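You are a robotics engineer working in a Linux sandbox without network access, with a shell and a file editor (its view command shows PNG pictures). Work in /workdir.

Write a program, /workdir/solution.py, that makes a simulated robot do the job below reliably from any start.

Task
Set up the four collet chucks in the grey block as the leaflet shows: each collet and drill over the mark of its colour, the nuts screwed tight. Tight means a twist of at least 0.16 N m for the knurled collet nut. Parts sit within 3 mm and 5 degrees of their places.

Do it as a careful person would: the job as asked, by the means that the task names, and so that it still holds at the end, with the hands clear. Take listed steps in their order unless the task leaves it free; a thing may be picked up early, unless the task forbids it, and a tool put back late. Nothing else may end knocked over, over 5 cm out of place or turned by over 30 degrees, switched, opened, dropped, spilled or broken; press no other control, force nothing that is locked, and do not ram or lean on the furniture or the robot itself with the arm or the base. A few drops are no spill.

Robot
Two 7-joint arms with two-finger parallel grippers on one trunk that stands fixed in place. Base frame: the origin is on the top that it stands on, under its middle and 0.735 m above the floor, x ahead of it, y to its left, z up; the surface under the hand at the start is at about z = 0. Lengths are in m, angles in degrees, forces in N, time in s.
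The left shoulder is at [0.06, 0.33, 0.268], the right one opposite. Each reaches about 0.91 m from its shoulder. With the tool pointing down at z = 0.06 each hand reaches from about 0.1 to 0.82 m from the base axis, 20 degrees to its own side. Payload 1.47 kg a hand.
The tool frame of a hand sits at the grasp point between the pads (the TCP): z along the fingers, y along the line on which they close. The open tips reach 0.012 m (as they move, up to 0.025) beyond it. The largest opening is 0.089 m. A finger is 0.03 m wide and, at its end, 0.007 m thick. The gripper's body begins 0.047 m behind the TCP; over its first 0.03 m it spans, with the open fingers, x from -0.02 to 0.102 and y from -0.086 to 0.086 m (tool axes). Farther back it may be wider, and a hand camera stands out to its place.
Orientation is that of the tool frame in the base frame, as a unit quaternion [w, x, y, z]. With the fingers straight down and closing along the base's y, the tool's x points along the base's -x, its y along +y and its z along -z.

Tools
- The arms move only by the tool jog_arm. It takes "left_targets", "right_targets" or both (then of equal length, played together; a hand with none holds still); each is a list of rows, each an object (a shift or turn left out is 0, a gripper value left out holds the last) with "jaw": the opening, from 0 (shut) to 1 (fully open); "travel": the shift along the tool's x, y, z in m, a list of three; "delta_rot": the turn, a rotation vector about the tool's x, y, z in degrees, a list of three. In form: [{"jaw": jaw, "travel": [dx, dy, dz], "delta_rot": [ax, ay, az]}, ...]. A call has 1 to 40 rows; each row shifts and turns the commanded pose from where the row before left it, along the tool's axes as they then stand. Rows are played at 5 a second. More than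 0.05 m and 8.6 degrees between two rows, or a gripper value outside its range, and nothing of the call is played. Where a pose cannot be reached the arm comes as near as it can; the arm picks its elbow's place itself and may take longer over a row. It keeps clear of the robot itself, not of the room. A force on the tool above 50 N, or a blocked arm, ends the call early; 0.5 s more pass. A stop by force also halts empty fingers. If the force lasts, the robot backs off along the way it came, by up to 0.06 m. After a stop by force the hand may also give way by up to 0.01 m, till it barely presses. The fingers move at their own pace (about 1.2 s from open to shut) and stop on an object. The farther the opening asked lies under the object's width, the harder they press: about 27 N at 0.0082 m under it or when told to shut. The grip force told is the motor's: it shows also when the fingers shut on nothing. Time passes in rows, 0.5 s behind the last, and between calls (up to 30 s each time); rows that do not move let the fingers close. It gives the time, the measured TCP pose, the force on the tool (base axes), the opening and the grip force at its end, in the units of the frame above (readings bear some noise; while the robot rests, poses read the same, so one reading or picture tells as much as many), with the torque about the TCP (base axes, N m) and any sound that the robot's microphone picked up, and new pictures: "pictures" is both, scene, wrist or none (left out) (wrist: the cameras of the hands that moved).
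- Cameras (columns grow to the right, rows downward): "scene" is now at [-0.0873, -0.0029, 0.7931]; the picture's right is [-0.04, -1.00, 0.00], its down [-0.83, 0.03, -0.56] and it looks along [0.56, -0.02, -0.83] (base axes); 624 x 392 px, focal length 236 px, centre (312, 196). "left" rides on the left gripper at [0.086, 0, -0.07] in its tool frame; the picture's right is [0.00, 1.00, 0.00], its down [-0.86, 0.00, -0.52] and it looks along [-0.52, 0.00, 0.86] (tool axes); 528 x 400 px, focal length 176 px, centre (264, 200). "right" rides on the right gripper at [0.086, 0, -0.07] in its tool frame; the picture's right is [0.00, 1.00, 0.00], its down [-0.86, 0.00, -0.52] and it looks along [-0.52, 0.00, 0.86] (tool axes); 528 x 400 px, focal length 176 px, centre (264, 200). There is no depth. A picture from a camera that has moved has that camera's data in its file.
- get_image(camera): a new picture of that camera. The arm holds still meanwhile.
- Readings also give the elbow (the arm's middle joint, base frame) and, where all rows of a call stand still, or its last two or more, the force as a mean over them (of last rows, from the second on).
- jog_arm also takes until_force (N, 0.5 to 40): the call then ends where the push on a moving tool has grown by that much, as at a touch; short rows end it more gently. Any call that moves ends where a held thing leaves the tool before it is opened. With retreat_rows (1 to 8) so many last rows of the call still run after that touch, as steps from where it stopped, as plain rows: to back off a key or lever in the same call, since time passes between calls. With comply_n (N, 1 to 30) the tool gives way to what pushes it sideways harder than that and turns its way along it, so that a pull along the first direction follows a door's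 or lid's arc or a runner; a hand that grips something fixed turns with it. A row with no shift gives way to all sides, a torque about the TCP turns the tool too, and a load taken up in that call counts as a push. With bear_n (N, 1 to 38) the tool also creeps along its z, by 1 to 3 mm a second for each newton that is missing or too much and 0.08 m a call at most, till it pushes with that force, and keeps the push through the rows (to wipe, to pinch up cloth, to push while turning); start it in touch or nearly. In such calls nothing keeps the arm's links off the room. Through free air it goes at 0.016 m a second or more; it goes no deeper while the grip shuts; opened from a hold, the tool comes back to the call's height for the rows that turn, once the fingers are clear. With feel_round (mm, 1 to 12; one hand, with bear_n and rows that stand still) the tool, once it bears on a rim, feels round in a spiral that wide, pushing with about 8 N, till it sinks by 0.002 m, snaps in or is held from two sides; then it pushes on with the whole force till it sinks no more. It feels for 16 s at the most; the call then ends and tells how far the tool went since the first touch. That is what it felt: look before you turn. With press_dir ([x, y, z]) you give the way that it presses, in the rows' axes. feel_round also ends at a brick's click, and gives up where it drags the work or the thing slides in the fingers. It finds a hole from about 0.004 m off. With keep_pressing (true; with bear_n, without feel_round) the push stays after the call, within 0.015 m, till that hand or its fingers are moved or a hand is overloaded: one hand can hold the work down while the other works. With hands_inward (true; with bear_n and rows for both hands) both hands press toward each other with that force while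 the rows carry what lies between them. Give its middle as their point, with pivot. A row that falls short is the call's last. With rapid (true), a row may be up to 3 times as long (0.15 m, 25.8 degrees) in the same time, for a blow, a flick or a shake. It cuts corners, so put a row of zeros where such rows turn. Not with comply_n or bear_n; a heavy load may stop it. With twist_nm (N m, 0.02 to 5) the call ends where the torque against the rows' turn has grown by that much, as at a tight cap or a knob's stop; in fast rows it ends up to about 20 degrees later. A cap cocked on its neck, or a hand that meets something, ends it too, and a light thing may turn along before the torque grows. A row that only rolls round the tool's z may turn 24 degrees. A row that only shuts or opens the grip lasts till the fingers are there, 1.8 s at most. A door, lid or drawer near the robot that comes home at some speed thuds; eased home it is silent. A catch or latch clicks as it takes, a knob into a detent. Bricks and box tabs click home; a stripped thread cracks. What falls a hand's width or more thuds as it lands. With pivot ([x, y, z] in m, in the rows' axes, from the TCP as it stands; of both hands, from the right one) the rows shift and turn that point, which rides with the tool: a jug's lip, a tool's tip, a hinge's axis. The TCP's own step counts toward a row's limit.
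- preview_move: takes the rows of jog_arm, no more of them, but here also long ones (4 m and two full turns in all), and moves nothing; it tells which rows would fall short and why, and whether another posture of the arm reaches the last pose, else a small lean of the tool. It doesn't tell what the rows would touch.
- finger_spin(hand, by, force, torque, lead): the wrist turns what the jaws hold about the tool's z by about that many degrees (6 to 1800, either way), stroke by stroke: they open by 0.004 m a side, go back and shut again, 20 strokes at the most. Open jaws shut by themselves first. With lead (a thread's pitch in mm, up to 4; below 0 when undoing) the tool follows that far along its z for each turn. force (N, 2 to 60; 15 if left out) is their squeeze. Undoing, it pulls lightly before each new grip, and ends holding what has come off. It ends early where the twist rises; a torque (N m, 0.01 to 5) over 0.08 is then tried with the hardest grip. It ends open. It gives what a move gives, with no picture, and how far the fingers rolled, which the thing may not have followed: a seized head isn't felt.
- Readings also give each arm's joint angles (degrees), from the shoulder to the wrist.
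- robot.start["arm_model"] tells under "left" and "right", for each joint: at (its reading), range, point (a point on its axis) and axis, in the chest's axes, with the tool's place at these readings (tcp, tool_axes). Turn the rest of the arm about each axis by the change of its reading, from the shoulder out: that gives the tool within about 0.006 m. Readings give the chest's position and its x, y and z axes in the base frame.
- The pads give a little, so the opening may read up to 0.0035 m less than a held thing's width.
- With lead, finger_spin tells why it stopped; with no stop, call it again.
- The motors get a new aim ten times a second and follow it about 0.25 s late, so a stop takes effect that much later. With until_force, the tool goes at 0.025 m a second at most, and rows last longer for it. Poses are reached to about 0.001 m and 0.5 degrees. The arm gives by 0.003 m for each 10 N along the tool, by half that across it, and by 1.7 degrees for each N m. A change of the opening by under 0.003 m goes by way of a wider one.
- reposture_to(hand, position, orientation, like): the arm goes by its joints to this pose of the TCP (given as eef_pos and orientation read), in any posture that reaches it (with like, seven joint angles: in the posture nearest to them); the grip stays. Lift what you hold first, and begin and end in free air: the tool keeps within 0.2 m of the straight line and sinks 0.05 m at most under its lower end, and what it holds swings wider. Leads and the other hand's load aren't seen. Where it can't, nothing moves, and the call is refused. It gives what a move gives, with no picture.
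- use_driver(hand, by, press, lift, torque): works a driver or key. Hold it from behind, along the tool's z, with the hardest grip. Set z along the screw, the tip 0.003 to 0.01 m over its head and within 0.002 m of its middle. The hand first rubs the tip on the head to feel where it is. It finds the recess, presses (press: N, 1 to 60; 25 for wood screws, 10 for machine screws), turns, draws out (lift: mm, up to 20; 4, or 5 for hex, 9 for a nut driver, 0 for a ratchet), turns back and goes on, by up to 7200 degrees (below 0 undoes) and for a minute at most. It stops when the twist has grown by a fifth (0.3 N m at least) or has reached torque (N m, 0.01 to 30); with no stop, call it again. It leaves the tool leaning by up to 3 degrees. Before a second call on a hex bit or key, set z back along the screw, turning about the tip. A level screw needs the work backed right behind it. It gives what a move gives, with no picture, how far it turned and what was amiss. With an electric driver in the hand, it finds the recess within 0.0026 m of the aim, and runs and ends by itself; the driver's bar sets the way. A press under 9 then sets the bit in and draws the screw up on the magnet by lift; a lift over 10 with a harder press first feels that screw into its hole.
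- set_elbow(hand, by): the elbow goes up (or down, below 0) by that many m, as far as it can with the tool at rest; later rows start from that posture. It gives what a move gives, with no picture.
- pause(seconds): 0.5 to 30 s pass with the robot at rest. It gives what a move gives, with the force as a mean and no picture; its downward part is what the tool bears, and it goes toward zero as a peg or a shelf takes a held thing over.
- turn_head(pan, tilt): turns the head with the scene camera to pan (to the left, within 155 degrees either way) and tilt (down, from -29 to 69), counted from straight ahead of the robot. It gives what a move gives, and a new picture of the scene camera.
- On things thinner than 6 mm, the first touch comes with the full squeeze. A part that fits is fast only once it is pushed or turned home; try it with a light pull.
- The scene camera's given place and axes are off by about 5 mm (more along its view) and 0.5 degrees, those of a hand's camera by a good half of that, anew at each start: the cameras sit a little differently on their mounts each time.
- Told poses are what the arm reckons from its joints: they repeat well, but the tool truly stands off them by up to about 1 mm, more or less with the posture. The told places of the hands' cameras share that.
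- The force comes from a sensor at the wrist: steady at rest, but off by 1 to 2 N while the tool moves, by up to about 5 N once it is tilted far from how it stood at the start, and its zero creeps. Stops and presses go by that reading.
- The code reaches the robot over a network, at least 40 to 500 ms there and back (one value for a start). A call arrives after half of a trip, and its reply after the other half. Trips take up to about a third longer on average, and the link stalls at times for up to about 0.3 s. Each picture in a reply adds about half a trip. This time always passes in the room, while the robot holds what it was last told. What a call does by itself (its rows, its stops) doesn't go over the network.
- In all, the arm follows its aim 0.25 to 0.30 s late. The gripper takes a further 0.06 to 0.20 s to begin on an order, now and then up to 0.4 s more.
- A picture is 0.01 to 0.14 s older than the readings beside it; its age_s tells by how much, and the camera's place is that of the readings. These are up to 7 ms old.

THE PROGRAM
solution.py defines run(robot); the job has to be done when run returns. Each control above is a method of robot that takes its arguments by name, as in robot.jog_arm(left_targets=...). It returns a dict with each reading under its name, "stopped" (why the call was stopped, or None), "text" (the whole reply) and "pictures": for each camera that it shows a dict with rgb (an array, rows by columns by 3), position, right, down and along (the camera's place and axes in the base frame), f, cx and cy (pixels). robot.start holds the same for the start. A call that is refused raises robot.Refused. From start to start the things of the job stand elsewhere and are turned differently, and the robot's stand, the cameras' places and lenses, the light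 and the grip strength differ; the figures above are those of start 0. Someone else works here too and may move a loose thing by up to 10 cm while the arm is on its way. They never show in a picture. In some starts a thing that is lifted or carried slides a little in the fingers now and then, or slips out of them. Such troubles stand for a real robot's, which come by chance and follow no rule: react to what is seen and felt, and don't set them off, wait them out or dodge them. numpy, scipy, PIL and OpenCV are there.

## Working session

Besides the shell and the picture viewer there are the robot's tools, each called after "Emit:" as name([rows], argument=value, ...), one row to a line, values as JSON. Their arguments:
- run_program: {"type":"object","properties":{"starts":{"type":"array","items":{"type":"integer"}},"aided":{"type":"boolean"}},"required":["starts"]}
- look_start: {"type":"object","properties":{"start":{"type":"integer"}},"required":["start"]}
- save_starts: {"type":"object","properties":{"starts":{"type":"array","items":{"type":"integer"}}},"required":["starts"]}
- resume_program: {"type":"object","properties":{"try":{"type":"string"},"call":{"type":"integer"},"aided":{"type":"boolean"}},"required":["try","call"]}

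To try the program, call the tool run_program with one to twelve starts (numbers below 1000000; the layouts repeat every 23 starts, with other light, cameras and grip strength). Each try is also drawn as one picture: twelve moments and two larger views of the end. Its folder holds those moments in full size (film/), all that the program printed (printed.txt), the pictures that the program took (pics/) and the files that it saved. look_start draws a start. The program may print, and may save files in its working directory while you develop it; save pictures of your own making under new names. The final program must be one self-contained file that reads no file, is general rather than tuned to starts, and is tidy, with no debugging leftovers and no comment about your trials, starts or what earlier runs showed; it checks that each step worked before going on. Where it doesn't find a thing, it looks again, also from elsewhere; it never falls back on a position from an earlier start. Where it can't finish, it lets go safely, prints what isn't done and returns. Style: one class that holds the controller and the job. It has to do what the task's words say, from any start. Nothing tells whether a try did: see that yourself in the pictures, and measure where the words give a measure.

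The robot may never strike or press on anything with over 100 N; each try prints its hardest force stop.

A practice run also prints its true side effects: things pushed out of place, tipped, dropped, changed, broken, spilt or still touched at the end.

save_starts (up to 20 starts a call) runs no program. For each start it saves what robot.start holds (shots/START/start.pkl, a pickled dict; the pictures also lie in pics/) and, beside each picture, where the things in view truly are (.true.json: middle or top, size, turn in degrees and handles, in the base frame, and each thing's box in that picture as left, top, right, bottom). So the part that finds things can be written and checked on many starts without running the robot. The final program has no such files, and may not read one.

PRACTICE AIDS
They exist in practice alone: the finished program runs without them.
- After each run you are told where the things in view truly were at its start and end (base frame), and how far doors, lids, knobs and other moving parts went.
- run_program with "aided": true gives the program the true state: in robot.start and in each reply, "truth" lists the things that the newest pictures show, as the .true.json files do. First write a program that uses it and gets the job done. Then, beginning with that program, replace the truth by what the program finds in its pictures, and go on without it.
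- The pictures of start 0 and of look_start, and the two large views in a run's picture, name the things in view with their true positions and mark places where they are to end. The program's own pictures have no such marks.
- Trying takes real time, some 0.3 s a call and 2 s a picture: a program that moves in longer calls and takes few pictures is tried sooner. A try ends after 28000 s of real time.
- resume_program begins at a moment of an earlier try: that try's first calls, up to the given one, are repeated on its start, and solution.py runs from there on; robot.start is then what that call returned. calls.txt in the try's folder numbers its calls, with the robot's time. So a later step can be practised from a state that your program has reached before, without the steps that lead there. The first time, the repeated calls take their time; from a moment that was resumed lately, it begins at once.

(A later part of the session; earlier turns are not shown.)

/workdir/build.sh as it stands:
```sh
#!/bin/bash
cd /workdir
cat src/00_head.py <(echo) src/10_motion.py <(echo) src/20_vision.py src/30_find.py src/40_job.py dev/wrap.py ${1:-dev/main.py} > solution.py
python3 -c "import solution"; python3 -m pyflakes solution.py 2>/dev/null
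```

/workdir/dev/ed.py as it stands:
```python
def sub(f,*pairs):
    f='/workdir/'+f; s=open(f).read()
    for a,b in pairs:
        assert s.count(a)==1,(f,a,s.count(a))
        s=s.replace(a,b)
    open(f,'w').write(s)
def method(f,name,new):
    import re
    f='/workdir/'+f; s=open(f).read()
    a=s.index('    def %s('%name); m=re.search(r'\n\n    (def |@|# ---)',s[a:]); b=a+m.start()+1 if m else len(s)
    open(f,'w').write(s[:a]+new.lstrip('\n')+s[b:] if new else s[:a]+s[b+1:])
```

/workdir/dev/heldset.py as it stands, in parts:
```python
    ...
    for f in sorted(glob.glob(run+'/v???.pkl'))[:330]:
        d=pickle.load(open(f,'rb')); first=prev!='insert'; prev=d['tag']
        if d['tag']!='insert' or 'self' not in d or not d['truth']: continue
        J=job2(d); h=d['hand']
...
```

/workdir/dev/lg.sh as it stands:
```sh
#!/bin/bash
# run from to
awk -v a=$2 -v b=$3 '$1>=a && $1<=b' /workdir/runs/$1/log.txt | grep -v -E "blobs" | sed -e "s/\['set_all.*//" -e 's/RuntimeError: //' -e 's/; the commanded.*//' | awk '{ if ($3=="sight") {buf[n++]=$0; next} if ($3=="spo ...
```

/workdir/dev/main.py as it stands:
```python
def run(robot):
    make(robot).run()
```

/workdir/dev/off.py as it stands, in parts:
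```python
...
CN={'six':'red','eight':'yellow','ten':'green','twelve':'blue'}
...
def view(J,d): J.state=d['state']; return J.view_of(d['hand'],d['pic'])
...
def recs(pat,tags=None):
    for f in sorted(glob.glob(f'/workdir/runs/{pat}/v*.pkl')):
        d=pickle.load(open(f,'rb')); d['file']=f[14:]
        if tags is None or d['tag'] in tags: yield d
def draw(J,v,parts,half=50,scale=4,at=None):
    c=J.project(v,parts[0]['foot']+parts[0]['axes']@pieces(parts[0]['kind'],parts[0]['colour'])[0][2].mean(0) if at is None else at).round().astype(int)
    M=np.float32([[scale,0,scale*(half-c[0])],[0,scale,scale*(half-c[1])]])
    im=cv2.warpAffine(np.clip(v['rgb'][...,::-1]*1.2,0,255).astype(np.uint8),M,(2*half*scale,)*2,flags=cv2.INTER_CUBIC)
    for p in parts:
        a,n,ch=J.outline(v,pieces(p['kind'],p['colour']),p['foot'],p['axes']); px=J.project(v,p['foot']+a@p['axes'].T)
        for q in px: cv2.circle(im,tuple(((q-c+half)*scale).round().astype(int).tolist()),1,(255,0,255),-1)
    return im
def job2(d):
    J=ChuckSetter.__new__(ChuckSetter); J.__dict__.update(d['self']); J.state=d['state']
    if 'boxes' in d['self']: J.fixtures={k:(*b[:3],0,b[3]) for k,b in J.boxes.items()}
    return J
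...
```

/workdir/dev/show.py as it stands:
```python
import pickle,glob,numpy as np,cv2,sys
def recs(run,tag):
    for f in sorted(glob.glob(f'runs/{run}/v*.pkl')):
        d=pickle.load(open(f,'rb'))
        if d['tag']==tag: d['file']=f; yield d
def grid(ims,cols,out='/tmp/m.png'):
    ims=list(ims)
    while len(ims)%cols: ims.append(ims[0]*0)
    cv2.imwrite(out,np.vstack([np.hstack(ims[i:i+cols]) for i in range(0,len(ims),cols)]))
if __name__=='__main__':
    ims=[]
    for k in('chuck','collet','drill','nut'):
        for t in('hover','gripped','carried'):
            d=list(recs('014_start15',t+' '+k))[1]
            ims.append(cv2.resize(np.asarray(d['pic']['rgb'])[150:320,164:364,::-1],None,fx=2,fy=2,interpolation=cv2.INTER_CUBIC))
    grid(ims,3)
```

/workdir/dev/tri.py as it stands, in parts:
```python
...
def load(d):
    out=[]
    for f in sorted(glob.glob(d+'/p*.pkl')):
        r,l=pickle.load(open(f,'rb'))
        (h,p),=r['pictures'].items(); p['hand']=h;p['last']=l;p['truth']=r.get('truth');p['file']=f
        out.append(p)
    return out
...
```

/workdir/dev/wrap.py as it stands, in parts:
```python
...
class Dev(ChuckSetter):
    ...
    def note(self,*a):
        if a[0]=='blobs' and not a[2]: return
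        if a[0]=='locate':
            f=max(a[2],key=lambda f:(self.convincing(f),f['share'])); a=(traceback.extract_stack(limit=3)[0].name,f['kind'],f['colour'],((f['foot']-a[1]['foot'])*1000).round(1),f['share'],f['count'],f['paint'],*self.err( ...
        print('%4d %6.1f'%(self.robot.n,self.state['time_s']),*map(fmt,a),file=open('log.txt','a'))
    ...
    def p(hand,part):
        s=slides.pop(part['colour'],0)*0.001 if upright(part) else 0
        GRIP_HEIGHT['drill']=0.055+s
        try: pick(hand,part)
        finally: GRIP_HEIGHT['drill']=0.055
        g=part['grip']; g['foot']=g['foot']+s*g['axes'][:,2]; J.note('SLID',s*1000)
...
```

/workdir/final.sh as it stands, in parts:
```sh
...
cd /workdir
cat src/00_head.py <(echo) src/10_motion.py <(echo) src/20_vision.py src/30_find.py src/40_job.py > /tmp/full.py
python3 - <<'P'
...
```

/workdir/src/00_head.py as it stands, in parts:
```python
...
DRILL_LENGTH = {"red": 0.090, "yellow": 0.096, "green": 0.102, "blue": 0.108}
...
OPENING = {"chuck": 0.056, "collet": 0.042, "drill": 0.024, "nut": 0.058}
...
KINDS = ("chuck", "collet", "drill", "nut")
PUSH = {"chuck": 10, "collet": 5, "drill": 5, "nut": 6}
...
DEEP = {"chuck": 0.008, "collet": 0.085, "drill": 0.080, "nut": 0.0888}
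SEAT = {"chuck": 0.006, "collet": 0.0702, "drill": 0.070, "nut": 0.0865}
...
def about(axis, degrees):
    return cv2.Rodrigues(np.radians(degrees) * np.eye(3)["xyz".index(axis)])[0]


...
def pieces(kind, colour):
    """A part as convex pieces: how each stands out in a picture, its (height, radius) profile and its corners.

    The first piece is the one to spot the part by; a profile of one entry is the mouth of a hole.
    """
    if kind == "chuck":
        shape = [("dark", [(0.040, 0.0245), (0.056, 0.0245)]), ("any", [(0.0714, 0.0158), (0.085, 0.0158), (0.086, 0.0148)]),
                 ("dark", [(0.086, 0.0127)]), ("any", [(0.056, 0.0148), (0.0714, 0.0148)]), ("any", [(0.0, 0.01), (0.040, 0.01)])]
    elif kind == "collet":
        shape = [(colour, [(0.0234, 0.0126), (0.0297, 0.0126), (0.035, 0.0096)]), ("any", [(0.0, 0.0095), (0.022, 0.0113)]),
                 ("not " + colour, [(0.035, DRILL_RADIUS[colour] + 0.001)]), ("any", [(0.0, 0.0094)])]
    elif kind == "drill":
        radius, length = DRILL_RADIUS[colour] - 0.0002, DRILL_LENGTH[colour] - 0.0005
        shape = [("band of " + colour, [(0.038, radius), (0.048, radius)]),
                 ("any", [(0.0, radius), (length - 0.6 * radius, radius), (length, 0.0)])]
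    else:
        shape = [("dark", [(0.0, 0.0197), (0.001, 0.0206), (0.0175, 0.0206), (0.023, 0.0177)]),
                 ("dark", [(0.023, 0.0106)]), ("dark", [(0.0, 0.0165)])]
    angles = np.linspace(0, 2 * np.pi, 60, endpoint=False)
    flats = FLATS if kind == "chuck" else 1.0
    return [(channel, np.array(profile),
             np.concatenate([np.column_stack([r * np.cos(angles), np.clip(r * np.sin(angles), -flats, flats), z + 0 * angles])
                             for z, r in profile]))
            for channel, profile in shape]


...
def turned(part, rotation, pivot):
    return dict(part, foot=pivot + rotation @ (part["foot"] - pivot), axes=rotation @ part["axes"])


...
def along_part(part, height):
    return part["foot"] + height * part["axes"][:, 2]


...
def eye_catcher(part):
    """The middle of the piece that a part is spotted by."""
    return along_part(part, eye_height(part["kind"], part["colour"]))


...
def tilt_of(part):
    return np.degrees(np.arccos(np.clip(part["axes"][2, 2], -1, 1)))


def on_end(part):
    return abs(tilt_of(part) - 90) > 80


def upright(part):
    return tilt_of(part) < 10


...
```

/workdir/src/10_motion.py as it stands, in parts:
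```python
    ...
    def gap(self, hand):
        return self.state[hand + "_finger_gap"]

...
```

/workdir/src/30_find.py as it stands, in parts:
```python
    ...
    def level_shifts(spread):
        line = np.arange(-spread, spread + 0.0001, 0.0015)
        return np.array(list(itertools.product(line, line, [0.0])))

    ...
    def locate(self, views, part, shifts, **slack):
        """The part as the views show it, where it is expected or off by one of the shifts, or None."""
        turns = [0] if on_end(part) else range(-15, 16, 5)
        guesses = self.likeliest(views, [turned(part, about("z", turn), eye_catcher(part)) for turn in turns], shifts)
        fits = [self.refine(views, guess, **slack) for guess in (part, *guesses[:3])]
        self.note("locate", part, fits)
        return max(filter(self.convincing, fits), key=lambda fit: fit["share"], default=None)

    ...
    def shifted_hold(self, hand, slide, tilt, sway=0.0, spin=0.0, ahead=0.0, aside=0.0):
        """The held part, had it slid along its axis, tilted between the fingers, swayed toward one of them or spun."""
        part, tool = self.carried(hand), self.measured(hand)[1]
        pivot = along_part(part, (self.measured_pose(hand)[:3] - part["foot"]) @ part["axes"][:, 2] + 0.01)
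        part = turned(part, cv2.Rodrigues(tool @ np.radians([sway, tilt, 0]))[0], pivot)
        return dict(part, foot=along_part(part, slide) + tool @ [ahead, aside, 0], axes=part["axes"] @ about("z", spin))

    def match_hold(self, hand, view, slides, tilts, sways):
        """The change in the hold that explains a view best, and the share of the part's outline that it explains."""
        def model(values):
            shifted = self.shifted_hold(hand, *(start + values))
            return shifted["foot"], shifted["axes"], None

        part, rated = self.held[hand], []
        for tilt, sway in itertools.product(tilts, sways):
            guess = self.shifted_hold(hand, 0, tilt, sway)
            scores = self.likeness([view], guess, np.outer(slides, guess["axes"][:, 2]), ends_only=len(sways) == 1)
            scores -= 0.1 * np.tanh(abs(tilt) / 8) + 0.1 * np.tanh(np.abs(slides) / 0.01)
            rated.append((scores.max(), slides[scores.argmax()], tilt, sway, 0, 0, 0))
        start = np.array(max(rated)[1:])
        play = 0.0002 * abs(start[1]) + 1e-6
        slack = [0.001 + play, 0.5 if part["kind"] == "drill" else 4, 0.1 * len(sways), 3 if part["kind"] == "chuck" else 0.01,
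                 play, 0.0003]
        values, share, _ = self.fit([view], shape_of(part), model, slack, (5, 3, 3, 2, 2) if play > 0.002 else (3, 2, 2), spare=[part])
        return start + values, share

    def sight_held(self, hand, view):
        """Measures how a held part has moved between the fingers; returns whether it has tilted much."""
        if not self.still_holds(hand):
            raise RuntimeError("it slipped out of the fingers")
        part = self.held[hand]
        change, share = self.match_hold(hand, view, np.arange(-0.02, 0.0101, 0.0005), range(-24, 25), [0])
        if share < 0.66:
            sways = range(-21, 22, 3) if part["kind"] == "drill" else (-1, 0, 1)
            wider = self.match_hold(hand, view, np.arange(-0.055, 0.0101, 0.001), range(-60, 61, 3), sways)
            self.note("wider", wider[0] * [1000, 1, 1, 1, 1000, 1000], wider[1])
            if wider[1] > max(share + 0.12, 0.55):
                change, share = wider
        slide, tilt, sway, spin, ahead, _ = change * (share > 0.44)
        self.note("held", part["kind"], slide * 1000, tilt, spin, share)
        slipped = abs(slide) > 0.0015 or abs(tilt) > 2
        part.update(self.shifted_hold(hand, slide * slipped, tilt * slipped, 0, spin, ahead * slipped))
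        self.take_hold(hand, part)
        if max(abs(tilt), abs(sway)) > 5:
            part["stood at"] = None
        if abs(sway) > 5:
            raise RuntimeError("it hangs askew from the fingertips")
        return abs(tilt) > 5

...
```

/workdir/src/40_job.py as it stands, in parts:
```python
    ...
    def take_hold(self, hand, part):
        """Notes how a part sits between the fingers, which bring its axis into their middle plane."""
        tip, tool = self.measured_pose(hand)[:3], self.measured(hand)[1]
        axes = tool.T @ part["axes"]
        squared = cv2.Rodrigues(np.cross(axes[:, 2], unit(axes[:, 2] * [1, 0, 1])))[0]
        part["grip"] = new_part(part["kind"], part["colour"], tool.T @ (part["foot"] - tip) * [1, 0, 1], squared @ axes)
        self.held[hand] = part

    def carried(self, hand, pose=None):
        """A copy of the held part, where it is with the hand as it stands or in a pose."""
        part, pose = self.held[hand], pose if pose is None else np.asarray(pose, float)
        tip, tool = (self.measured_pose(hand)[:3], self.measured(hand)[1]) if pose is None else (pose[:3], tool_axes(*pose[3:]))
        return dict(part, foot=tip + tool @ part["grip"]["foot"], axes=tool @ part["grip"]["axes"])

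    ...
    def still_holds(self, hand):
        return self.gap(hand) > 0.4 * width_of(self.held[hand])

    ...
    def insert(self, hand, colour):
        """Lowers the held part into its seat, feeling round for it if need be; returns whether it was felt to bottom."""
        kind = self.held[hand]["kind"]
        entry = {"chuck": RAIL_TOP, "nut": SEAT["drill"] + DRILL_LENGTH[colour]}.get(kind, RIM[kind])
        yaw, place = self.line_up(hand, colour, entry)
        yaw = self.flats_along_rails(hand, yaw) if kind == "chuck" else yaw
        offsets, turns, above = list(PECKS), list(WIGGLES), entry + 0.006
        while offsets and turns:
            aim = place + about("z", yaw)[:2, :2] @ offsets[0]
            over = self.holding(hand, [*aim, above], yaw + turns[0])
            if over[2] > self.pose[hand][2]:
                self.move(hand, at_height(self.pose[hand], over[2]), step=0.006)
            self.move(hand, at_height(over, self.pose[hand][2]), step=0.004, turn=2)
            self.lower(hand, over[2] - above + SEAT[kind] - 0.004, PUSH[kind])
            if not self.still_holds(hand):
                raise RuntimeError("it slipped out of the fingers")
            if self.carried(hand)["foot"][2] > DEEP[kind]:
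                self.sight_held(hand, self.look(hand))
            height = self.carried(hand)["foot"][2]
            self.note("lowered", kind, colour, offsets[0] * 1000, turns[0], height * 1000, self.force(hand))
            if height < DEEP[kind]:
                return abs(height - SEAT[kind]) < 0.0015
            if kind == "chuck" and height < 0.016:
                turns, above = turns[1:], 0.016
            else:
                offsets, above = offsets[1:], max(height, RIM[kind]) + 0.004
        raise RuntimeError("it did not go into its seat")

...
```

Emit:
resume_program(try="032_start1018", call=275, aided=true)

```text
start 1018: the program crashed; ended at 432 s after 0 calls; force stops 0; side effects: none; picture: runs/034_start1018/film.png
truly, at the start (base frame, m): collet chuck middle [0.402, -0.358, 0.048], turned 128.0 degrees; six millimetre collet middle [0.569, 0.262, 0.018], turned 114.0 degrees; six millimetre drill middle [0.282, 0.352, 0.05], turned 78.0 degrees; collet chuck middle [0.446, -0.287, 0.048], turned 78.0 degrees; eight millimetre collet middle [0.488, 0.389, 0.018], turned 107.0 degrees; eight millimetre drill middle [0.297, 0.427, 0.053], turned 78.0 degrees; collet chuck middle [0.334, -0.316, 0.048], turned 158.0 degrees; ten millimetre collet middle [0.419, 0.44, 0.018], turned 119.0 degrees; ten millimetre drill middle [0.274, 0.315, 0.056], turned 78.0 degrees; collet chuck middle [0.378, -0.245, 0.048], turned 23.0 degrees; twelve millimetre collet middle [0.468, 0.336, 0.018], turned 108.0 degrees; twelve millimetre drill middle [0.29, 0.389, 0.059], turned 78.0 degrees; knurled collet nut middle [0.526, -0.114, 0.012], turned 18.0 degrees; knurled collet nut middle [0.505, -0.033, 0.012], turned 14.0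 degrees; knurled collet nut middle [0.549, 0.092, 0.012], turned 10.0 degrees; knurled collet nut middle [0.427, 0.243, 0.012], turned -8.0 degrees
truly, at the end (base frame, m): collet chuck middle [0.41, -0.072, 0.049], turned 91.0 degrees; six millimetre collet middle [0.41, -0.072, 0.088], turned 133.0 degrees; six millimetre drill middle [0.282, 0.352, 0.05], turned 78.0 degrees; collet chuck middle [0.41, 0.078, 0.049], turned 89.0 degrees; eight millimetre collet middle [0.41, 0.003, 0.088], turned 106.0 degrees; eight millimetre drill middle [0.297, 0.427, 0.053], turned 78.0 degrees; collet chuck middle [0.41, 0.003, 0.049], turned 90.0 degrees; ten millimetre collet middle [0.41, 0.077, 0.088], turned 130.0 degrees; ten millimetre drill middle [0.274, 0.315, 0.056], turned 78.0 degrees; collet chuck middle [0.41, 0.153, 0.049], turned 90.0 degrees; twelve millimetre collet middle [0.41, 0.152, 0.088], turned 171.0 degrees; twelve millimetre drill middle [0.29, 0.389, 0.059], turned 78.0 degrees; knurled collet nut middle [0.526, -0.114, 0.012], turned 18.0 degrees; knurled collet nut middle [0.505, -0.033, 0.012], turned 14.0 degrees; knurled collet nut middle [0.549, 0.092, 0.012], turned 10.0 degrees; knurled collet nut middle [0.427, 0.243, 0.012], turned -8.0 degrees
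Traceback (most recent call last):
  File "solution.py", line 1685, in run
    exec(code)
    ~~~~^^^^^^
  File "<string>", line 1, in <module>
  File "solution.py", line 1665, in slid
    J.pick=p; J.attempts.clear(); J.set_all('drill')
                                  ~~~~~~~~~^^^^^^^^^
  File "solution.py", line 1475, in set_all
    self.bring(kind, colour)
    ~~~~~~~~~~^^^^^^^^^^^^^^
  File "solution.py", line 1643, in bring
    self.mark('bring %s %s'%(kind,colour)); super().bring(kind,colour)
    ~~~~~~~~~^^^^^^^^^^^^^^^^^^^^^^^^^^^^^
  File "solution.py", line 1639, in mark
    self.note('==',name,'v%03d'%self.count); pickle.dump(self.snap(),open('s%04d.pkl'%self.robot.n,'wb'))
                                             ~~~~~~~~~~~^^^^^^^^^^^^^^^^^^^^^^^^^^^^^^^^^^^^^^^^^^^^^^^^^
AttributeError: Can't get local object 'slid.<locals>.p'
```

```bash
cd /workdir; sed -i 's/J.pick=p; J.attempts/Dev.pick=staticmethod(p); J.attempts/' dev/wrap.py; sed -i 's/super().pick(hand,part); self.note(.picked./ChuckSetter.pick(self,hand,part); self.note("picked"/' dev/wrap.py; ./build.sh /tmp/main.py
```

```text
(no output)
```

Emit:
resume_program(try="032_start1015", call=275, aided=true)

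```text
start 1015: the program ran to its end; ended at 917 s after 218 calls; force stops 0; side effects: none; picture: runs/035_start1015/film.png
truly, at the start (base frame, m): collet chuck middle [0.507, -0.275, 0.048], turned 150.0 degrees; six millimetre collet middle [0.563, 0.285, 0.018], turned 82.0 degrees; six millimetre drill middle [0.373, 0.365, 0.05], turned 97.0 degrees; collet chuck middle [0.522, -0.192, 0.048], turned 100.0 degrees; eight millimetre collet middle [0.51, 0.325, 0.018], turned 86.0 degrees; eight millimetre drill middle [0.364, 0.44, 0.053], turned 97.0 degrees; collet chuck middle [0.428, -0.26, 0.048], turned 180.0 degrees; ten millimetre collet middle [0.468, 0.342, 0.018], turned 92.0 degrees; ten millimetre drill middle [0.378, 0.327, 0.056], turned 97.0 degrees; collet chuck middle [0.443, -0.178, 0.048], turned 45.0 degrees; twelve millimetre collet middle [0.44, 0.27, 0.018], turned 63.0 degrees; twelve millimetre drill middle [0.368, 0.403, 0.059], turned 97.0 degrees; knurled collet nut middle [0.549, -0.096, 0.012], turned -32.0 degrees; knurled collet nut middle [0.541, -0.005, 0.012], turned 8.0 degrees; knurled collet nut middle [0.471, 0.158, 0.012], turned 5.0 degrees; knurled collet nut middle [0.555, 0.106, 0.012], turned -39.0 degrees
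truly, at the end (base frame, m): collet chuck middle [0.41, -0.073, 0.049], turned 91.0 degrees; six millimetre collet middle [0.41, -0.073, 0.088], turned 92.0 degrees; six millimetre drill middle [0.342, -0.055, 0.003], turned 171.0 degrees; collet chuck middle [0.41, 0.077, 0.049], turned 89.0 degrees; eight millimetre collet middle [0.41, 0.002, 0.088], turned 98.0 degrees; eight millimetre drill middle [0.41, 0.002, 0.118], turned 137.0 degrees; collet chuck middle [0.41, 0.002, 0.049], turned -90.0 degrees; ten millimetre collet middle [0.41, 0.077, 0.088], turned 108.0 degrees; ten millimetre drill middle [0.409, 0.077, 0.121], turned 107.0 degrees; collet chuck middle [0.41, 0.152, 0.049], turned 90.0 degrees; twelve millimetre collet middle [0.41, 0.152, 0.088], turned 77.0 degrees; twelve millimetre drill middle [0.41, 0.152, 0.124], turned 107.0 degrees; knurled collet nut middle [0.549, -0.096, 0.012], turned -32.0 degrees; knurled collet nut middle [0.541, -0.005, 0.012], turned 8.0 degrees; knurled collet nut middle [0.471, 0.158, 0.012], turned 5.0 degrees; knurled collet nut middle [0.555, 0.106, 0.012], turned -39.0 degrees
The drill for the red mark: it does not sit in its seat
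The drill for the red mark: there is no room to take it
The drill for the red mark: there is no room to take it
```

```bash
cd /workdir; dev/lg.sh 035_start1015 0 420 200 | grep -v -E "spot|sight" | head -90
```

```text
   0  476.1 == bring drill red v069
  11  491.9 picked drill left [374.0, 365.0, 90.0, 140.0, 0.0] slant 0.12 6.0 [-5.2, -24.9, -1.2, 153.7, -0.6, 51.2, -45.9]
  11  491.9 SLID 30.0
  15  500.2 held drill -19.97 6.93 -0.0 0.72
  17  502.3 wider [-1.68, 0.01, -0.09, -0.0, 0.0, -0.06] 0.63
  17  502.3 held drill -4.38 -0.06 -0.0 0.59
  20  509.2 wider [1.46, -0.18, 0.59, -0.0, -0.0, 0.02] 0.58
  20  509.2 held drill 8.37 4.05 -0.0 0.52
  20  509.2 lowered drill red [0.0, 0.0] 0 117.57 [0.3, 0.6, 0.0]
  23  517.9 lowered drill red [2.2, 0.0] 0 65.96 [-0.4, 1.0, -0.1]
  26  520.4 in_seat drill red [0.0, -0.0, 5.9] 0.33 21.0 0.43
  29  524.6 in_seat drill red [-0.0, 0.0, 6.0] 0.33 14.0 0.48 err [61.9, -51.5, 118.0] tilt 90 yaw 171.0
  31  527.7 in_seat drill red [-0.0, 0.0, 8.0] 0.43 19.0 0.83 err [62.0, -51.7, 120.0] tilt 90 yaw 171.0
  31  527.7 TROUBLE it does not sit in its seat 
  31  527.7 == recovered v077
  44  547.7 stock 8.41 {} [('drill', 'red', [341.0, -66.0, 4.0], [0.18, 0.98, 0.0])]
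  44  547.7 == bring drill red v081
  50  573.7 drag [343.82, -32.28, 3.5, 240000.0, 0.0] 6.67 [-0.8, -0.9, 4.9]
  51  575.1 drag [339.82, -39.21, 3.5, 240000.0, 0.0] 6.67 [0.7, 1.5, 3.0]
  52  576.7 dragged True drill [349.0, -24.0, 4.0] [[460.0, 399.0, 230.0, 180.0, 0.0], [340.0, -39.0, 44.0, 240.0, 0.0]]
  62  589.6 stock 6.84 {} [('drill', 'red', [437.0, -64.0, 132.0], [-0.01, -0.52, -0.86])]
  62  589.6 == bring drill red v085
  67  610.0 drag [436.56, -75.85, 94.5, 270000.0, 0.0] 100.5 [0.2, 0.5, 0.1]
  68  614.0 drag [436.56, -123.85, 94.5, 270000.0, 0.0] 100.5 [0.2, 0.5, 0.1]
  69  615.6 dragged True drill [437.0, -86.0, 95.0] [[460.0, 399.0, 230.0, 180.0, 0.0], [437.0, -124.0, 134.0, 270.0, 0.0]]
  78  628.9 stock 6.96 {} [('drill', 'red', [337.0, -71.0, 4.0], [0.18, 0.98, 0.0])]
  78  628.9 == bring drill red v089
  84  653.7 drag [342.69, -38.63, 3.41, 255000.0, 0.0] 6.72 [-0.3, -0.5, 4.1]
  85  655.1 drag [340.62, -46.36, 3.41, 255000.0, 0.0] 6.72 [0.2, 2.1, 3.7]
  86  656.7 dragged True drill [345.0, -29.0, 4.0] [[460.0, 399.0, 230.0, 180.0, 0.0], [341.0, -46.0, 43.0, 255.0, 0.0]]
  86  656.7 == bring drill yellow v089
  98  677.2 picked drill left [364.0, 440.0, 66.0, 140.0, 0.0] slant 0.36 7.5 [-18.1, -20.4, -2.0, 154.7, -0.7, 45.5, -59.3]
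  98  677.2 SLID 6.0
 103  687.1 held drill -6.07 -0.13 0.0 0.68
 105  695.5 lowered drill yellow [0.0, 0.0] 0 69.71 [0.4, 0.7, 1.0]
 107  698.1 == bring drill green v092
 116  712.2 picked drill left [379.0, 327.0, 60.0, 170.0, 0.0] slant -0.11 9.6 [0.9, -20.4, -0.4, 155.7, -0.3, 44.7, -9.2]
 116  712.2 SLID 0.0
 119  718.0 wider [0.04, -0.39, -0.37, -0.0, -0.0, -0.12] 0.64
 119  718.0 held drill 1.81 0.84 0.0 0.66
 121  728.3 lowered drill green [0.0, 0.0] 0 71.74 [0.7, 1.1, 0.7]
 124  730.9 in_seat drill green [-0.0, -0.1, 0.2] 0.6 45.0 0.95 err [1.1, 0.1, 0.2] tilt 0 yaw 107.0
 124  730.9 == bring drill blue v096
 133  744.4 picked drill left [368.0, 403.0, 98.0, 170.0, 0.0] slant -0.11 11.7 [-12.2, -25.4, -1.0, 152.7, -0.6, 52.8, -22.7]
 133  744.4 SLID 38.0
 136  750.1 wider [-38.6, -0.29, 0.0, -0.0, -0.0, 0.05] 0.74
 136  750.1 held drill -38.6 -0.29 -0.0 0.74
 138  758.0 lowered drill blue [0.0, 0.0] 0 69.26 [0.2, 0.9, 1.1]
 161  793.6 stock 7.09 {} [('drill', 'red', [336.0, -71.0, 3.0], [0.2, 0.98, 0.01])]
 161  793.6 == bring drill red v103
 168  819.5 drag [344.76, -28.96, 3.39, 75000.0, 0.0] 6.27 [-1.0, 1.8, 5.0]
 169  822.3 drag [337.51, -56.0, 3.39, 75000.0, 0.0] 6.27 [1.0, 3.2, 6.1]
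 170  823.9 dragged True drill [345.0, -29.0, 3.0] [[338.0, -56.0, 43.0, 75.0, 0.0], [460.0, -321.0, 230.0, 180.0, 0.0]]
 185  845.9 stock 6.22 {} [('drill', 'red', [332.0, -83.0, 4.0], [0.18, 0.98, -0.0])]
 185  845.9 == bring drill red v107
 191  870.3 drag [339.49, -30.38, 3.48, 270000.0, 0.0] 6.72 [0.0, -0.6, 5.1]
 192  874.3 drag [339.49, -78.38, 3.48, 270000.0, 0.0] 6.72 [-0.5, 2.4, 5.1]
 193  875.9 dragged True drill [339.0, -40.0, 4.0] [[460.0, 399.0, 230.0, 180.0, 0.0], [339.0, -78.0, 43.0, 270.0, 0.0]]
 205  891.2 stock 4.41 {} [('drill', 'red', [335.0, -101.0, 4.0], [0.19, 0.98, -0.0])]
 205  891.2 == bring drill red v111
 205  891.2 dragged False drill [343.0, -59.0, 4.0] [[460.0, 399.0, 230.0, 180.0, 0.0], [350.0, 8.0, 170.0, 180.0, 0.0]]
 205  891.2 TROUBLE there is no room to take it 
 206  898.6 == recovered v111
 217  913.8 stock 0.63 {} [('drill', 'red', [335.0, -100.0, 4.0], [0.2, 0.98, -0.0])]
 217  913.8 == bring drill red v115
 217  913.8 dragged False drill [343.0, -58.0, 3.0] [[460.0, 399.0, 230.0, 180.0, 0.0], [350.0, 8.0, 170.0, 180.0, 0.0]]
 217  913.8 TROUBLE there is no room to take it 
 218  917.3 == recovered v115
```

```bash
cd /workdir; cat > /tmp/a.py <<'E'
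exec(open('dev/off.py').read())
ims=[]
for d in recs('035_start1015',['line_up','insert']):
    J=job2(d); v=view(J,d); p=J.carried(d['hand'])
    t=[t for t in d['truth'] if CN.get(t['name'].split()[0])==p['colour'] and t['name'].endswith('drill')][0]
    print(d['file'],d['tag'],(t['centre']-along_part(p,DRILL_LENGTH[p['colour']]/2))*1000,t['tilt'])
    ims.append(draw(J,v,[],half=80,scale=4,at=along_part(p,0.045))[:,160:480])
grid(ims,4)
E
python3 /tmp/a.py
```

```text
035_start1015/v072.pkl line_up [ -1.55   0.13 -29.59] 0
035_start1015/v073.pkl line_up [-5.95 -0.38 -9.35] 7
035_start1015/v074.pkl insert [-7.82  0.43 -3.96] 8
035_start1015/v092.pkl line_up [-0.68  0.1  -6.08] 0
035_start1015/v095.pkl line_up [-0.4  -0.46  0.48] 0
035_start1015/v099.pkl line_up [  0.16  -0.2  -38.06] 0
```

View /tmp/m.png

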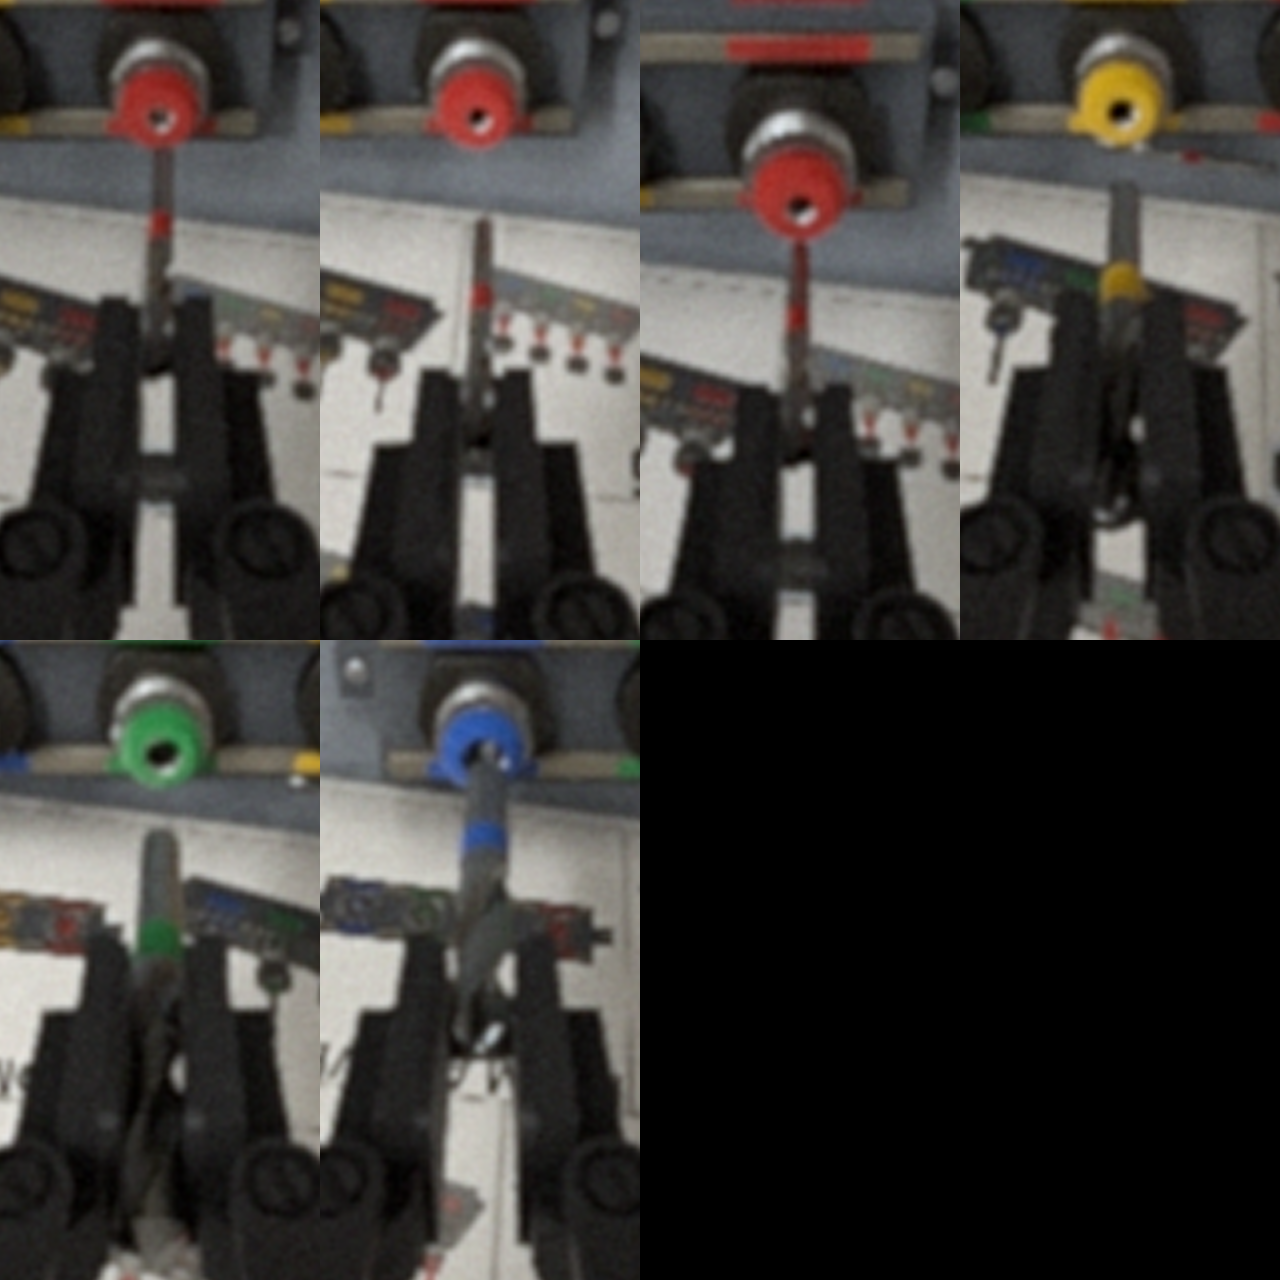

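```bash
cd /workdir; cat > /tmp/e.py <<'E'
exec(open('dev/ed.py').read())
F='src/30_find.py'
method(F,'sight_held','''
    def hold_change(self, hand, view):
        """How the held part has moved between the fingers. One view cannot tell a drill's tilt from its slide."""
        slides = np.arange(-0.055, 0.0101, 0.0005)
        if self.held[hand]["kind"] == "drill":
            likely, unlikely = (slides, [0], [0]), (slides[::2], [0], range(-21, 22, 3))
        else:
            likely, unlikely = (slides[70:], range(-24, 25), [0]), (slides[::2], range(-60, 61, 3), (-1, 0, 1))
        change, share = self.match_hold(hand, view, *likely)
        if share < 0.66:
            wider = self.match_hold(hand, view, *unlikely)
            self.note("wider", wider[0] * [1000, 1, 1, 1, 1000, 1000], wider[1])
            if wider[1] > max(share + 0.12, 0.55):
                change, share = wider
        self.note("held", self.held[hand]["kind"], change * [1000, 1, 1, 1, 1000, 1000], share)
        return change * (share > 0.44)

    def sight_held(self, hand, view):
        """Measures anew how a part is held; returns whether it has tilted much."""
        if not self.still_holds(hand):
            raise RuntimeError("it slipped out of the fingers")
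        part = self.held[hand]
        slide, tilt, sway, spin, ahead, _ = self.hold_change(hand, view)
        slipped = abs(slide) > 0.0015 or abs(tilt) > 2
        part.update(self.shifted_hold(hand, slide * slipped, tilt * slipped, 0, spin, ahead * slipped))
        self.take_hold(hand, part)
        if max(abs(tilt), abs(sway)) > 5:
            part["stood at"] = None
        if abs(sway) > 5:
            raise RuntimeError("it hangs askew from the fingertips")
        return abs(tilt) > 5
''')
sub(F,('0.5 if part["kind"] == "drill" else 4,','4 if len(tilts) > 1 else 0.01,'))
G='src/40_job.py'
sub(G,('SEAT[kind] - 0.004, PUSH','SEAT[kind] - 0.008, PUSH'),
('''            if height < DEEP[kind]:
                return''','''            if height < SEAT[kind] - 0.006:
                break
            if height < DEEP[kind]:
                return'''),
('''        raise RuntimeError("it did not go into its seat")''','''        if kind == "drill":
            self.held[hand]["stood at"] = None
        raise RuntimeError("it did not go into its seat")'''))
E
python3 /tmp/e.py; sed -i "s/first=prev!='insert'; prev=d\['tag'\]/first=prev not in('insert','line_up'); prev=d['tag']/; s/d\['tag'\]!='insert'/d['tag'] not in('insert','line_up')/" dev/heldset.py; python3 dev/heldset.py > /dev/null; cat > /tmp/b.py <<'E'
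exec(open('dev/off.py').read())
from multiprocessing import Pool
O=pickle.load(open('/tmp/held.pkl','rb'))
def f(o):
    d=pickle.load(open(o['f'],'rb')); J=job2(d); v=view(J,d); notes=[]
    J.note=lambda *a:notes.append(a)
    ch=J.hold_change(d['hand'],v); return ch*[1000,1,1,1,1000,1000],notes[-1][-1]
if __name__=='__main__':
  O=[o for o in O if o['first'] and o['std']]
  R=Pool(8).map(f,O)
  for k in KINDS:
    S=[(o,r) for o,r in zip(O,R) if o['kind']==k]
    e=np.array([[r[0][0]-o['err'][2],r[0][1],r[0][3]-o['spin'],r[1]] for o,r in S if o['tilt']<=1])
    print(k,len(S),'slide err',np.percentile(e[:,0],[0,5,50,95,100]),'tilt',np.percentile(e[:,1],[0,5,50,95,100]),'share',np.percentile(e[:,3],[0,5,50]), np.percentile(e[:,2],[0,5,50,95,100]) if k=='chuck' else '')
    for o,r in S:
        if o['tilt']>1 or abs(o['err'][2])>2.5 or abs(r[0][0]-o['err'][2])>2 or abs(r[0][1])>2: print('   ',o['f'][5:],o['err'],o['tilt'],r[0],round(r[1],2))
E
nproc; OMP_NUM_THREADS=1 python3 /tmp/b.py
```

```text
2
chuck 69 slide err [-1.23 -1.04 -0.42  0.47  3.31] tilt [-8.1  -0.3   0.36  0.78  1.22] share [0.66 0.81 0.91] [-3.11 -1.21 -0.11  1.03  1.87]
    024_start1/v026.pkl [ 0.05 -0.6  -7.52] 1 [-8.43 -0.1  -0.01  1.81  0.    0.07] 0.91
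    024_start1/v035.pkl [ 0.45 -0.05 -6.52] 0 [-7.29  0.47 -0.01 -1.16  0.   -0.09] 0.91
    032_start1018/v026.pkl [-0.54  1.35 -5.22] 0 [-5.64 -0.15  0.02  1.61  0.   -0.28] 0.93
    032_start1020/v057.pkl [-4.99 -0.32 -4.44] 0 [-1.13 -8.1  -0.    1.74 -0.01 -0.23] 0.66
collet 50 slide err [-1.1  -0.8  -0.22  0.75  1.25] tilt [-0.71 -0.51  0.05  0.64  1.7 ] share [0.69 0.74 0.87] 
drill 58 slide err [-0.94 -0.7  -0.12  0.76  1.63] tilt [-0. -0. -0.  0.  0.] share [0.62 0.64 0.72] 
    023_start22/v095.pkl [ -3.58   9.87 -38.02] 13 [-33.56  -0.    11.62   0.    -0.     0.04] 0.59
    024_start10/v108.pkl [ -7.45   0.35 -30.3 ] 12 [-0. -0. -0.  0. -0.  0.] 0.39
    032_start1016/v122.pkl [ -6.85   0.45 -24.82] 11 [-12.58  -0.     0.01   0.    -0.    -0.21] 0.49
    032_start1020/v112.pkl [ 0.4   0.56 -5.56] 0 [-5.73 -0.   -0.01  0.   -0.   -0.12] 0.86
    035_start1015/v072.pkl [ -1.55   0.13 -29.59] 0 [-27.95  -0.    -0.02  -0.    -0.    -0.06] 0.77
    035_start1015/v092.pkl [-0.68  0.1  -6.08] 0 [-6.06 -0.   -0.    0.    0.   -0.04] 0.7
    035_start1015/v099.pkl [  0.16  -0.2  -38.06] 0 [-38.29  -0.     0.01  -0.    -0.     0.04] 0.71
nut 48 slide err [-1.56 -1.11 -0.41  0.12  0.46] tilt [-0.25 -0.2   0.63  1.5   1.81] share [0.7  0.84 0.95] 
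    024_start5/v181.pkl [0.99 0.53 0.41] 180 [-0.31  0.99  0.   -0.    0.   -0.1 ] 0.65
    024_start5/v207.pkl [-2.17  0.4  -0.42] 180 [ 0.    2.64  0.   -0.   -0.01 -0.03] 0.8
```

```bash
cd /workdir; dev/lg.sh 032_start1020 100 245 190 | grep -v -E "spot" | head -70
```

```text
 100  185.3 sight chuck None [0.1, -0.2, -0.1] 0.88 218.0 1.0 err [0.5, -0.2, -0.5] tilt 0 yaw 168.0
 102  189.6 picked chuck right [542.0, -267.0, 65.0, 230.0, 0.0] slant -0.01 31.7 [10.5, 10.1, -3.2, 121.8, 0.7, 48.1, -43.1]
 104  193.7 held chuck 1.14 0.14 -0.13 0.92
 106  201.3 lowered chuck yellow [0.0, 0.0] 0.0 5.58 [-1.9, -2.4, 2.7]
 108  204.8 == bring chuck red v032
 112  209.7 sight chuck None [-0.2, -0.3, 0.0] 0.74 139.0 1.0 err [0.1, -0.2, -0.3] tilt 0 yaw -162.0
 114  213.2 sight chuck None [-0.2, -0.2, 0.0] 0.8 198.0 1.0 err [-0.1, -0.3, -0.3] tilt 0 yaw -162.0
 116  217.2 picked chuck right [463.0, -279.0, 65.0, 150.0, 0.0] slant 0.18 30.5 [12.6, -3.9, -5.3, 138.9, -0.7, 44.7, 37.9]
 117  217.2    > jog_arm stopped in row 12 (right hand): the held thing left the tool
 120  224.2 in_seat chuck None [-0.0, 0.0, -4.2] 0.26 32.0 1.0 err [0.0, -75.1, -4.2] tilt 0 yaw 90.0
 123  229.2 in_seat chuck None [0.0, -0.0, -4.1] 0.22 22.0 1.0 err [0.0, -75.3, -4.1] tilt 0 yaw 90.0
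 125  232.5 in_seat chuck None [0.0, -0.0, -4.5] 0.26 26.0 1.0 err [-0.1, -75.0, -4.5] tilt 0 yaw 90.0
 125  232.5 TROUBLE it does not sit in its seat 
 125  232.5 == recovered v037
 134  243.7 stock 19.27 {} [('chuck', None, [407.0, -225.0, 6.0], [-0.76, 0.53, 0.37])]
 134  243.7 == bring chuck red v041
 140  274.4 sight chuck None [0.3, 0.0, -0.2] 0.93 151.0 1.0 err [0.2, -0.3, -1.6] tilt 69 yaw 112.0
 143  279.1 sight chuck None [-0.5, -0.3, 0.3] 0.85 187.0 1.0 err [-0.3, -0.5, -1.4] tilt 69 yaw 112.0
 148  287.3 wider [-6.43, -47.23, 0.15, 0.64, 3.27, 0.03] 0.73
 148  287.3 held chuck -6.43 -47.23 0.64 0.73
 148  287.3 picked chuck right [355.0, -189.0, 82.0, 145.0, 0.0] slant 9.17 30.7 [22.0, -21.3, 3.8, 152.4, 1.5, 48.9, 59.5]
 148  287.3 put down [370.0, -260.0, 77.0, 113.0, 9.0]
 162  315.0 stock 0.32 {} []
 162  315.0 == bring chuck red v048
 167  323.0 sight chuck None [-1.2, -0.5, 0.1] 0.58 118.0 1.0 err [-2.9, 0.4, -6.5] tilt 0 yaw 98.0
 170  327.5 sight chuck None [-1.2, -0.1, 0.1] 0.41 111.0 1.0 err [-4.0, 0.2, -6.4] tilt 0 yaw 98.0
 170  327.5 TROUBLE it is no longer where it was seen 
 171  330.7 == recovered v050
 181  342.0 stock 1.98 {} []
 181  342.0 == bring chuck red v054
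 186  350.9 sight chuck None [1.5, 0.1, -0.0] 0.87 166.0 1.0 err [3.2, 1.3, 4.7] tilt 0 yaw 98.0
 189  355.5 sight chuck None [1.8, 0.5, -0.1] 0.64 161.0 1.0 err [5.0, 1.8, 4.5] tilt 0 yaw 98.0
 192  360.7 picked chuck right [374.0, -254.0, 65.0, 190.0, 0.0] slant 0.07 31.7 [12.9, -20.1, 0.6, 154.6, 0.4, 45.5, 3.1]
 196  366.5 held chuck -1.13 -8.1 1.74 0.66
 199  370.5 held chuck -0.21 -0.04 0.81 0.68
 202  375.5 wider [0.21, -0.95, 0.87, -0.13, -0.0, -0.08] 0.71
 202  375.5 held chuck 3.32 3.68 0.29 0.64
 202  375.5 lowered chuck red [0.0, 0.0] 0.0 51.62 [-0.1, -0.6, -2.7]
 206  383.3 wider [-1.52, 0.26, -1.05, 0.23, -0.0, 0.33] 0.6
 206  383.3 held chuck -1.64 0.4 0.1 0.53
 206  383.3 lowered chuck red [0.0, 0.0] 0.0 13.98 [4.7, 0.7, -7.4]
 210  389.9 wider [1.71, -3.11, -0.94, 0.32, -0.0, 0.13] 0.61
 210  389.9 held chuck -1.49 2.54 -0.11 0.59
 210  389.9 lowered chuck red [0.0, 0.0] 2.5 9.37 [1.2, 0.0, -3.2]
 214  396.6 wider [-0.3, 1.87, -1.06, 0.97, -0.0, 0.22] 0.53
 214  396.6 held chuck -0.36 1.84 0.21 0.51
 214  396.6 lowered chuck red [0.0, 0.0] -2.5 13.78 [1.3, -0.3, -2.7]
 218  403.0 wider [-0.09, 2.32, -0.97, 0.27, -0.0, 0.07] 0.53
 218  403.0 held chuck -0.24 2.08 0.28 0.52
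 218  403.0 lowered chuck red [0.0, 0.0] 5 8.7 [1.2, 0.2, -3.1]
 222  409.6 wider [-0.44, 2.03, -1.06, 3.53, -0.0, 0.11] 0.52
 222  409.6 held chuck -0.51 2.08 2.6 0.51
 222  409.6 lowered chuck red [0.0, 0.0] -5 14.22 [0.4, -0.5, -3.5]
 225  416.4 lowered chuck red [0.0, 0.0] 8 8.0 [1.3, 0.8, -3.7]
 228  419.4 in_seat chuck None [0.0, -0.2, -0.5] 0.82 134.0 1.0 err [-0.0, 0.7, -0.5] tilt 0 yaw 88.0
 228  419.4 == bring collet red v065
 236  436.2 sight collet red [0.2, -0.3, 0.0] 0.94 78.0 0.86 err [0.6, -0.4, -0.5] tilt 0 yaw 67.0
 239  440.5 sight collet red [0.1, -0.0, 0.0] 0.93 100.0 0.87 err [0.7, -0.5, -0.4] tilt 0 yaw 67.0
 241  444.7 picked collet left [550.0, 306.0, 18.0, 170.0, 0.0] slant -0.1 25.2 [2.2, 15.8, 0.6, 122.8, -0.2, 41.5, -7.1]
 244  451.4 held collet 0.63 0.3 -0.0 0.91
```

```bash
cd /workdir; cat > /tmp/b.py <<'E'
exec(open('dev/off.py').read())
res=[]
for run in sorted(glob.glob('runs/0[23]*')):
  if '031_' in run: continue
  for f in sorted(glob.glob(run+'/v???.pkl'))[:330]:
    d=pickle.load(open(f,'rb'))
    if d['tag']!='come_round' or 'self' not in d or not d['truth']: continue
    J=job2(d); h=d['hand']
    if abs(J.gap(h)-OPENING['nut'])>0.001: continue
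    P=[p for p in J.parts if p['kind']=='nut' and on_end(p) and np.hypot(*(p['foot'][:2]-J.pose[h][:2]))<0.02]
    if not P: continue
    p=P[0]; T=[t for t in d['truth'] if t['name'].endswith('nut') and np.hypot(*(p['foot'][:2]-t['centre'][:2]))<0.01]
    if not T: continue
    v=view(J,d); q=turned(p,about('x',180),eye_catcher(p))
    a,b=[J.locate([v],x,J.level_shifts(0.0075)) for x in ((p,q) if upright(p) else (q,p))]
    res.append((T[0]['tilt'],round(tilt_of(p)),J.pose[h][2]>0.03,a['share'] if a else 0,b['share'] if b else 0,f))
for t in (0,180):
    for hover in (True,False):
        R=[r for r in res if abs(r[0]-t)<10 and r[2]==hover]
        print(t,hover,len(R),np.percentile([r[3]-r[4] for r in R],[0,5,50,95,100]))
for r in res:
    if abs(r[0]-r[1])>10 or (r[3]>r[4])!=(r[0]<90): print(r)
E
python3 /tmp/b.py
```

```text
0 True 136 [0.22 0.35 0.52 0.96 0.98]
0 False 136 [0.19 0.36 0.68 0.86 0.92]
180 True 13 [-0.63 -0.38 -0.16 -0.05  0.05]
180 False 10 [-0.66 -0.63 -0.16  0.06  0.14]
(180, 0, np.True_, np.float64(0.47368421052631576), np.float64(0.6222222222222222), 'runs/024_start1/v214.pkl')
(180, 0, np.False_, np.float64(0.4928571428571429), np.float64(0.6158940397350994), 'runs/024_start1/v215.pkl')
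(180, 0, np.True_, np.float64(0.5), np.float64(0.6148148148148148), 'runs/024_start1/v241.pkl')
(180, 0, np.False_, 0, np.float64(0.5761589403973509), 'runs/024_start1/v242.pkl')
(180, 0, np.True_, np.float64(0.47368421052631576), np.float64(0.6592592592592592), 'runs/024_start1/v267.pkl')
(180, 0, np.False_, np.float64(0.45652173913043476), np.float64(0.5695364238410596), 'runs/024_start1/v268.pkl')
(180, 0, np.True_, np.float64(0.4473684210526316), np.float64(0.59375), 'runs/024_start1/v269.pkl')
(180, 0, np.True_, 0, np.float64(0.6335877862595419), 'runs/024_start1/v270.pkl')
(180, 0, np.True_, np.float64(0.4824561403508772), np.float64(0.6518518518518519), 'runs/024_start1/v295.pkl')
(180, 0, np.False_, np.float64(0.45323741007194246), np.float64(0.5629139072847682), 'runs/024_start1/v296.pkl')
(180, 0, np.True_, np.float64(0.48148148148148145), np.float64(0.6171875), 'runs/024_start1/v297.pkl')
(180, 0, np.True_, np.float64(0.5258620689655172), np.float64(0.6911764705882353), 'runs/024_start1/v298.pkl')
(180, 0, np.False_, 0, np.float64(0.6), 'runs/024_start1/v299.pkl')
(180, 0, np.True_, np.float64(0.5), np.float64(0.664179104477612), 'runs/024_start1/v324.pkl')
(180, 0, np.False_, 0, np.float64(0.6556291390728477), 'runs/024_start1/v325.pkl')
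(180, 180, np.True_, np.float64(0.5855855855855856), np.float64(0.5384615384615384), 'runs/024_start5/v151.pkl')
(180, 0, np.True_, np.float64(0.5752212389380531), np.float64(0.7819548872180451), 'runs/024_start5/v179.pkl')
(180, 0, np.False_, np.float64(0.592), np.float64(0.8835616438356164), 'runs/024_start5/v180.pkl')
(180, 3, np.True_, np.float64(0.5871559633027523), np.float64(0.6976744186046512), 'runs/024_start5/v221.pkl')
(180, 3, np.False_, np.float64(0.75), np.float64(0.6137931034482759), 'runs/024_start5/v222.pkl')
```

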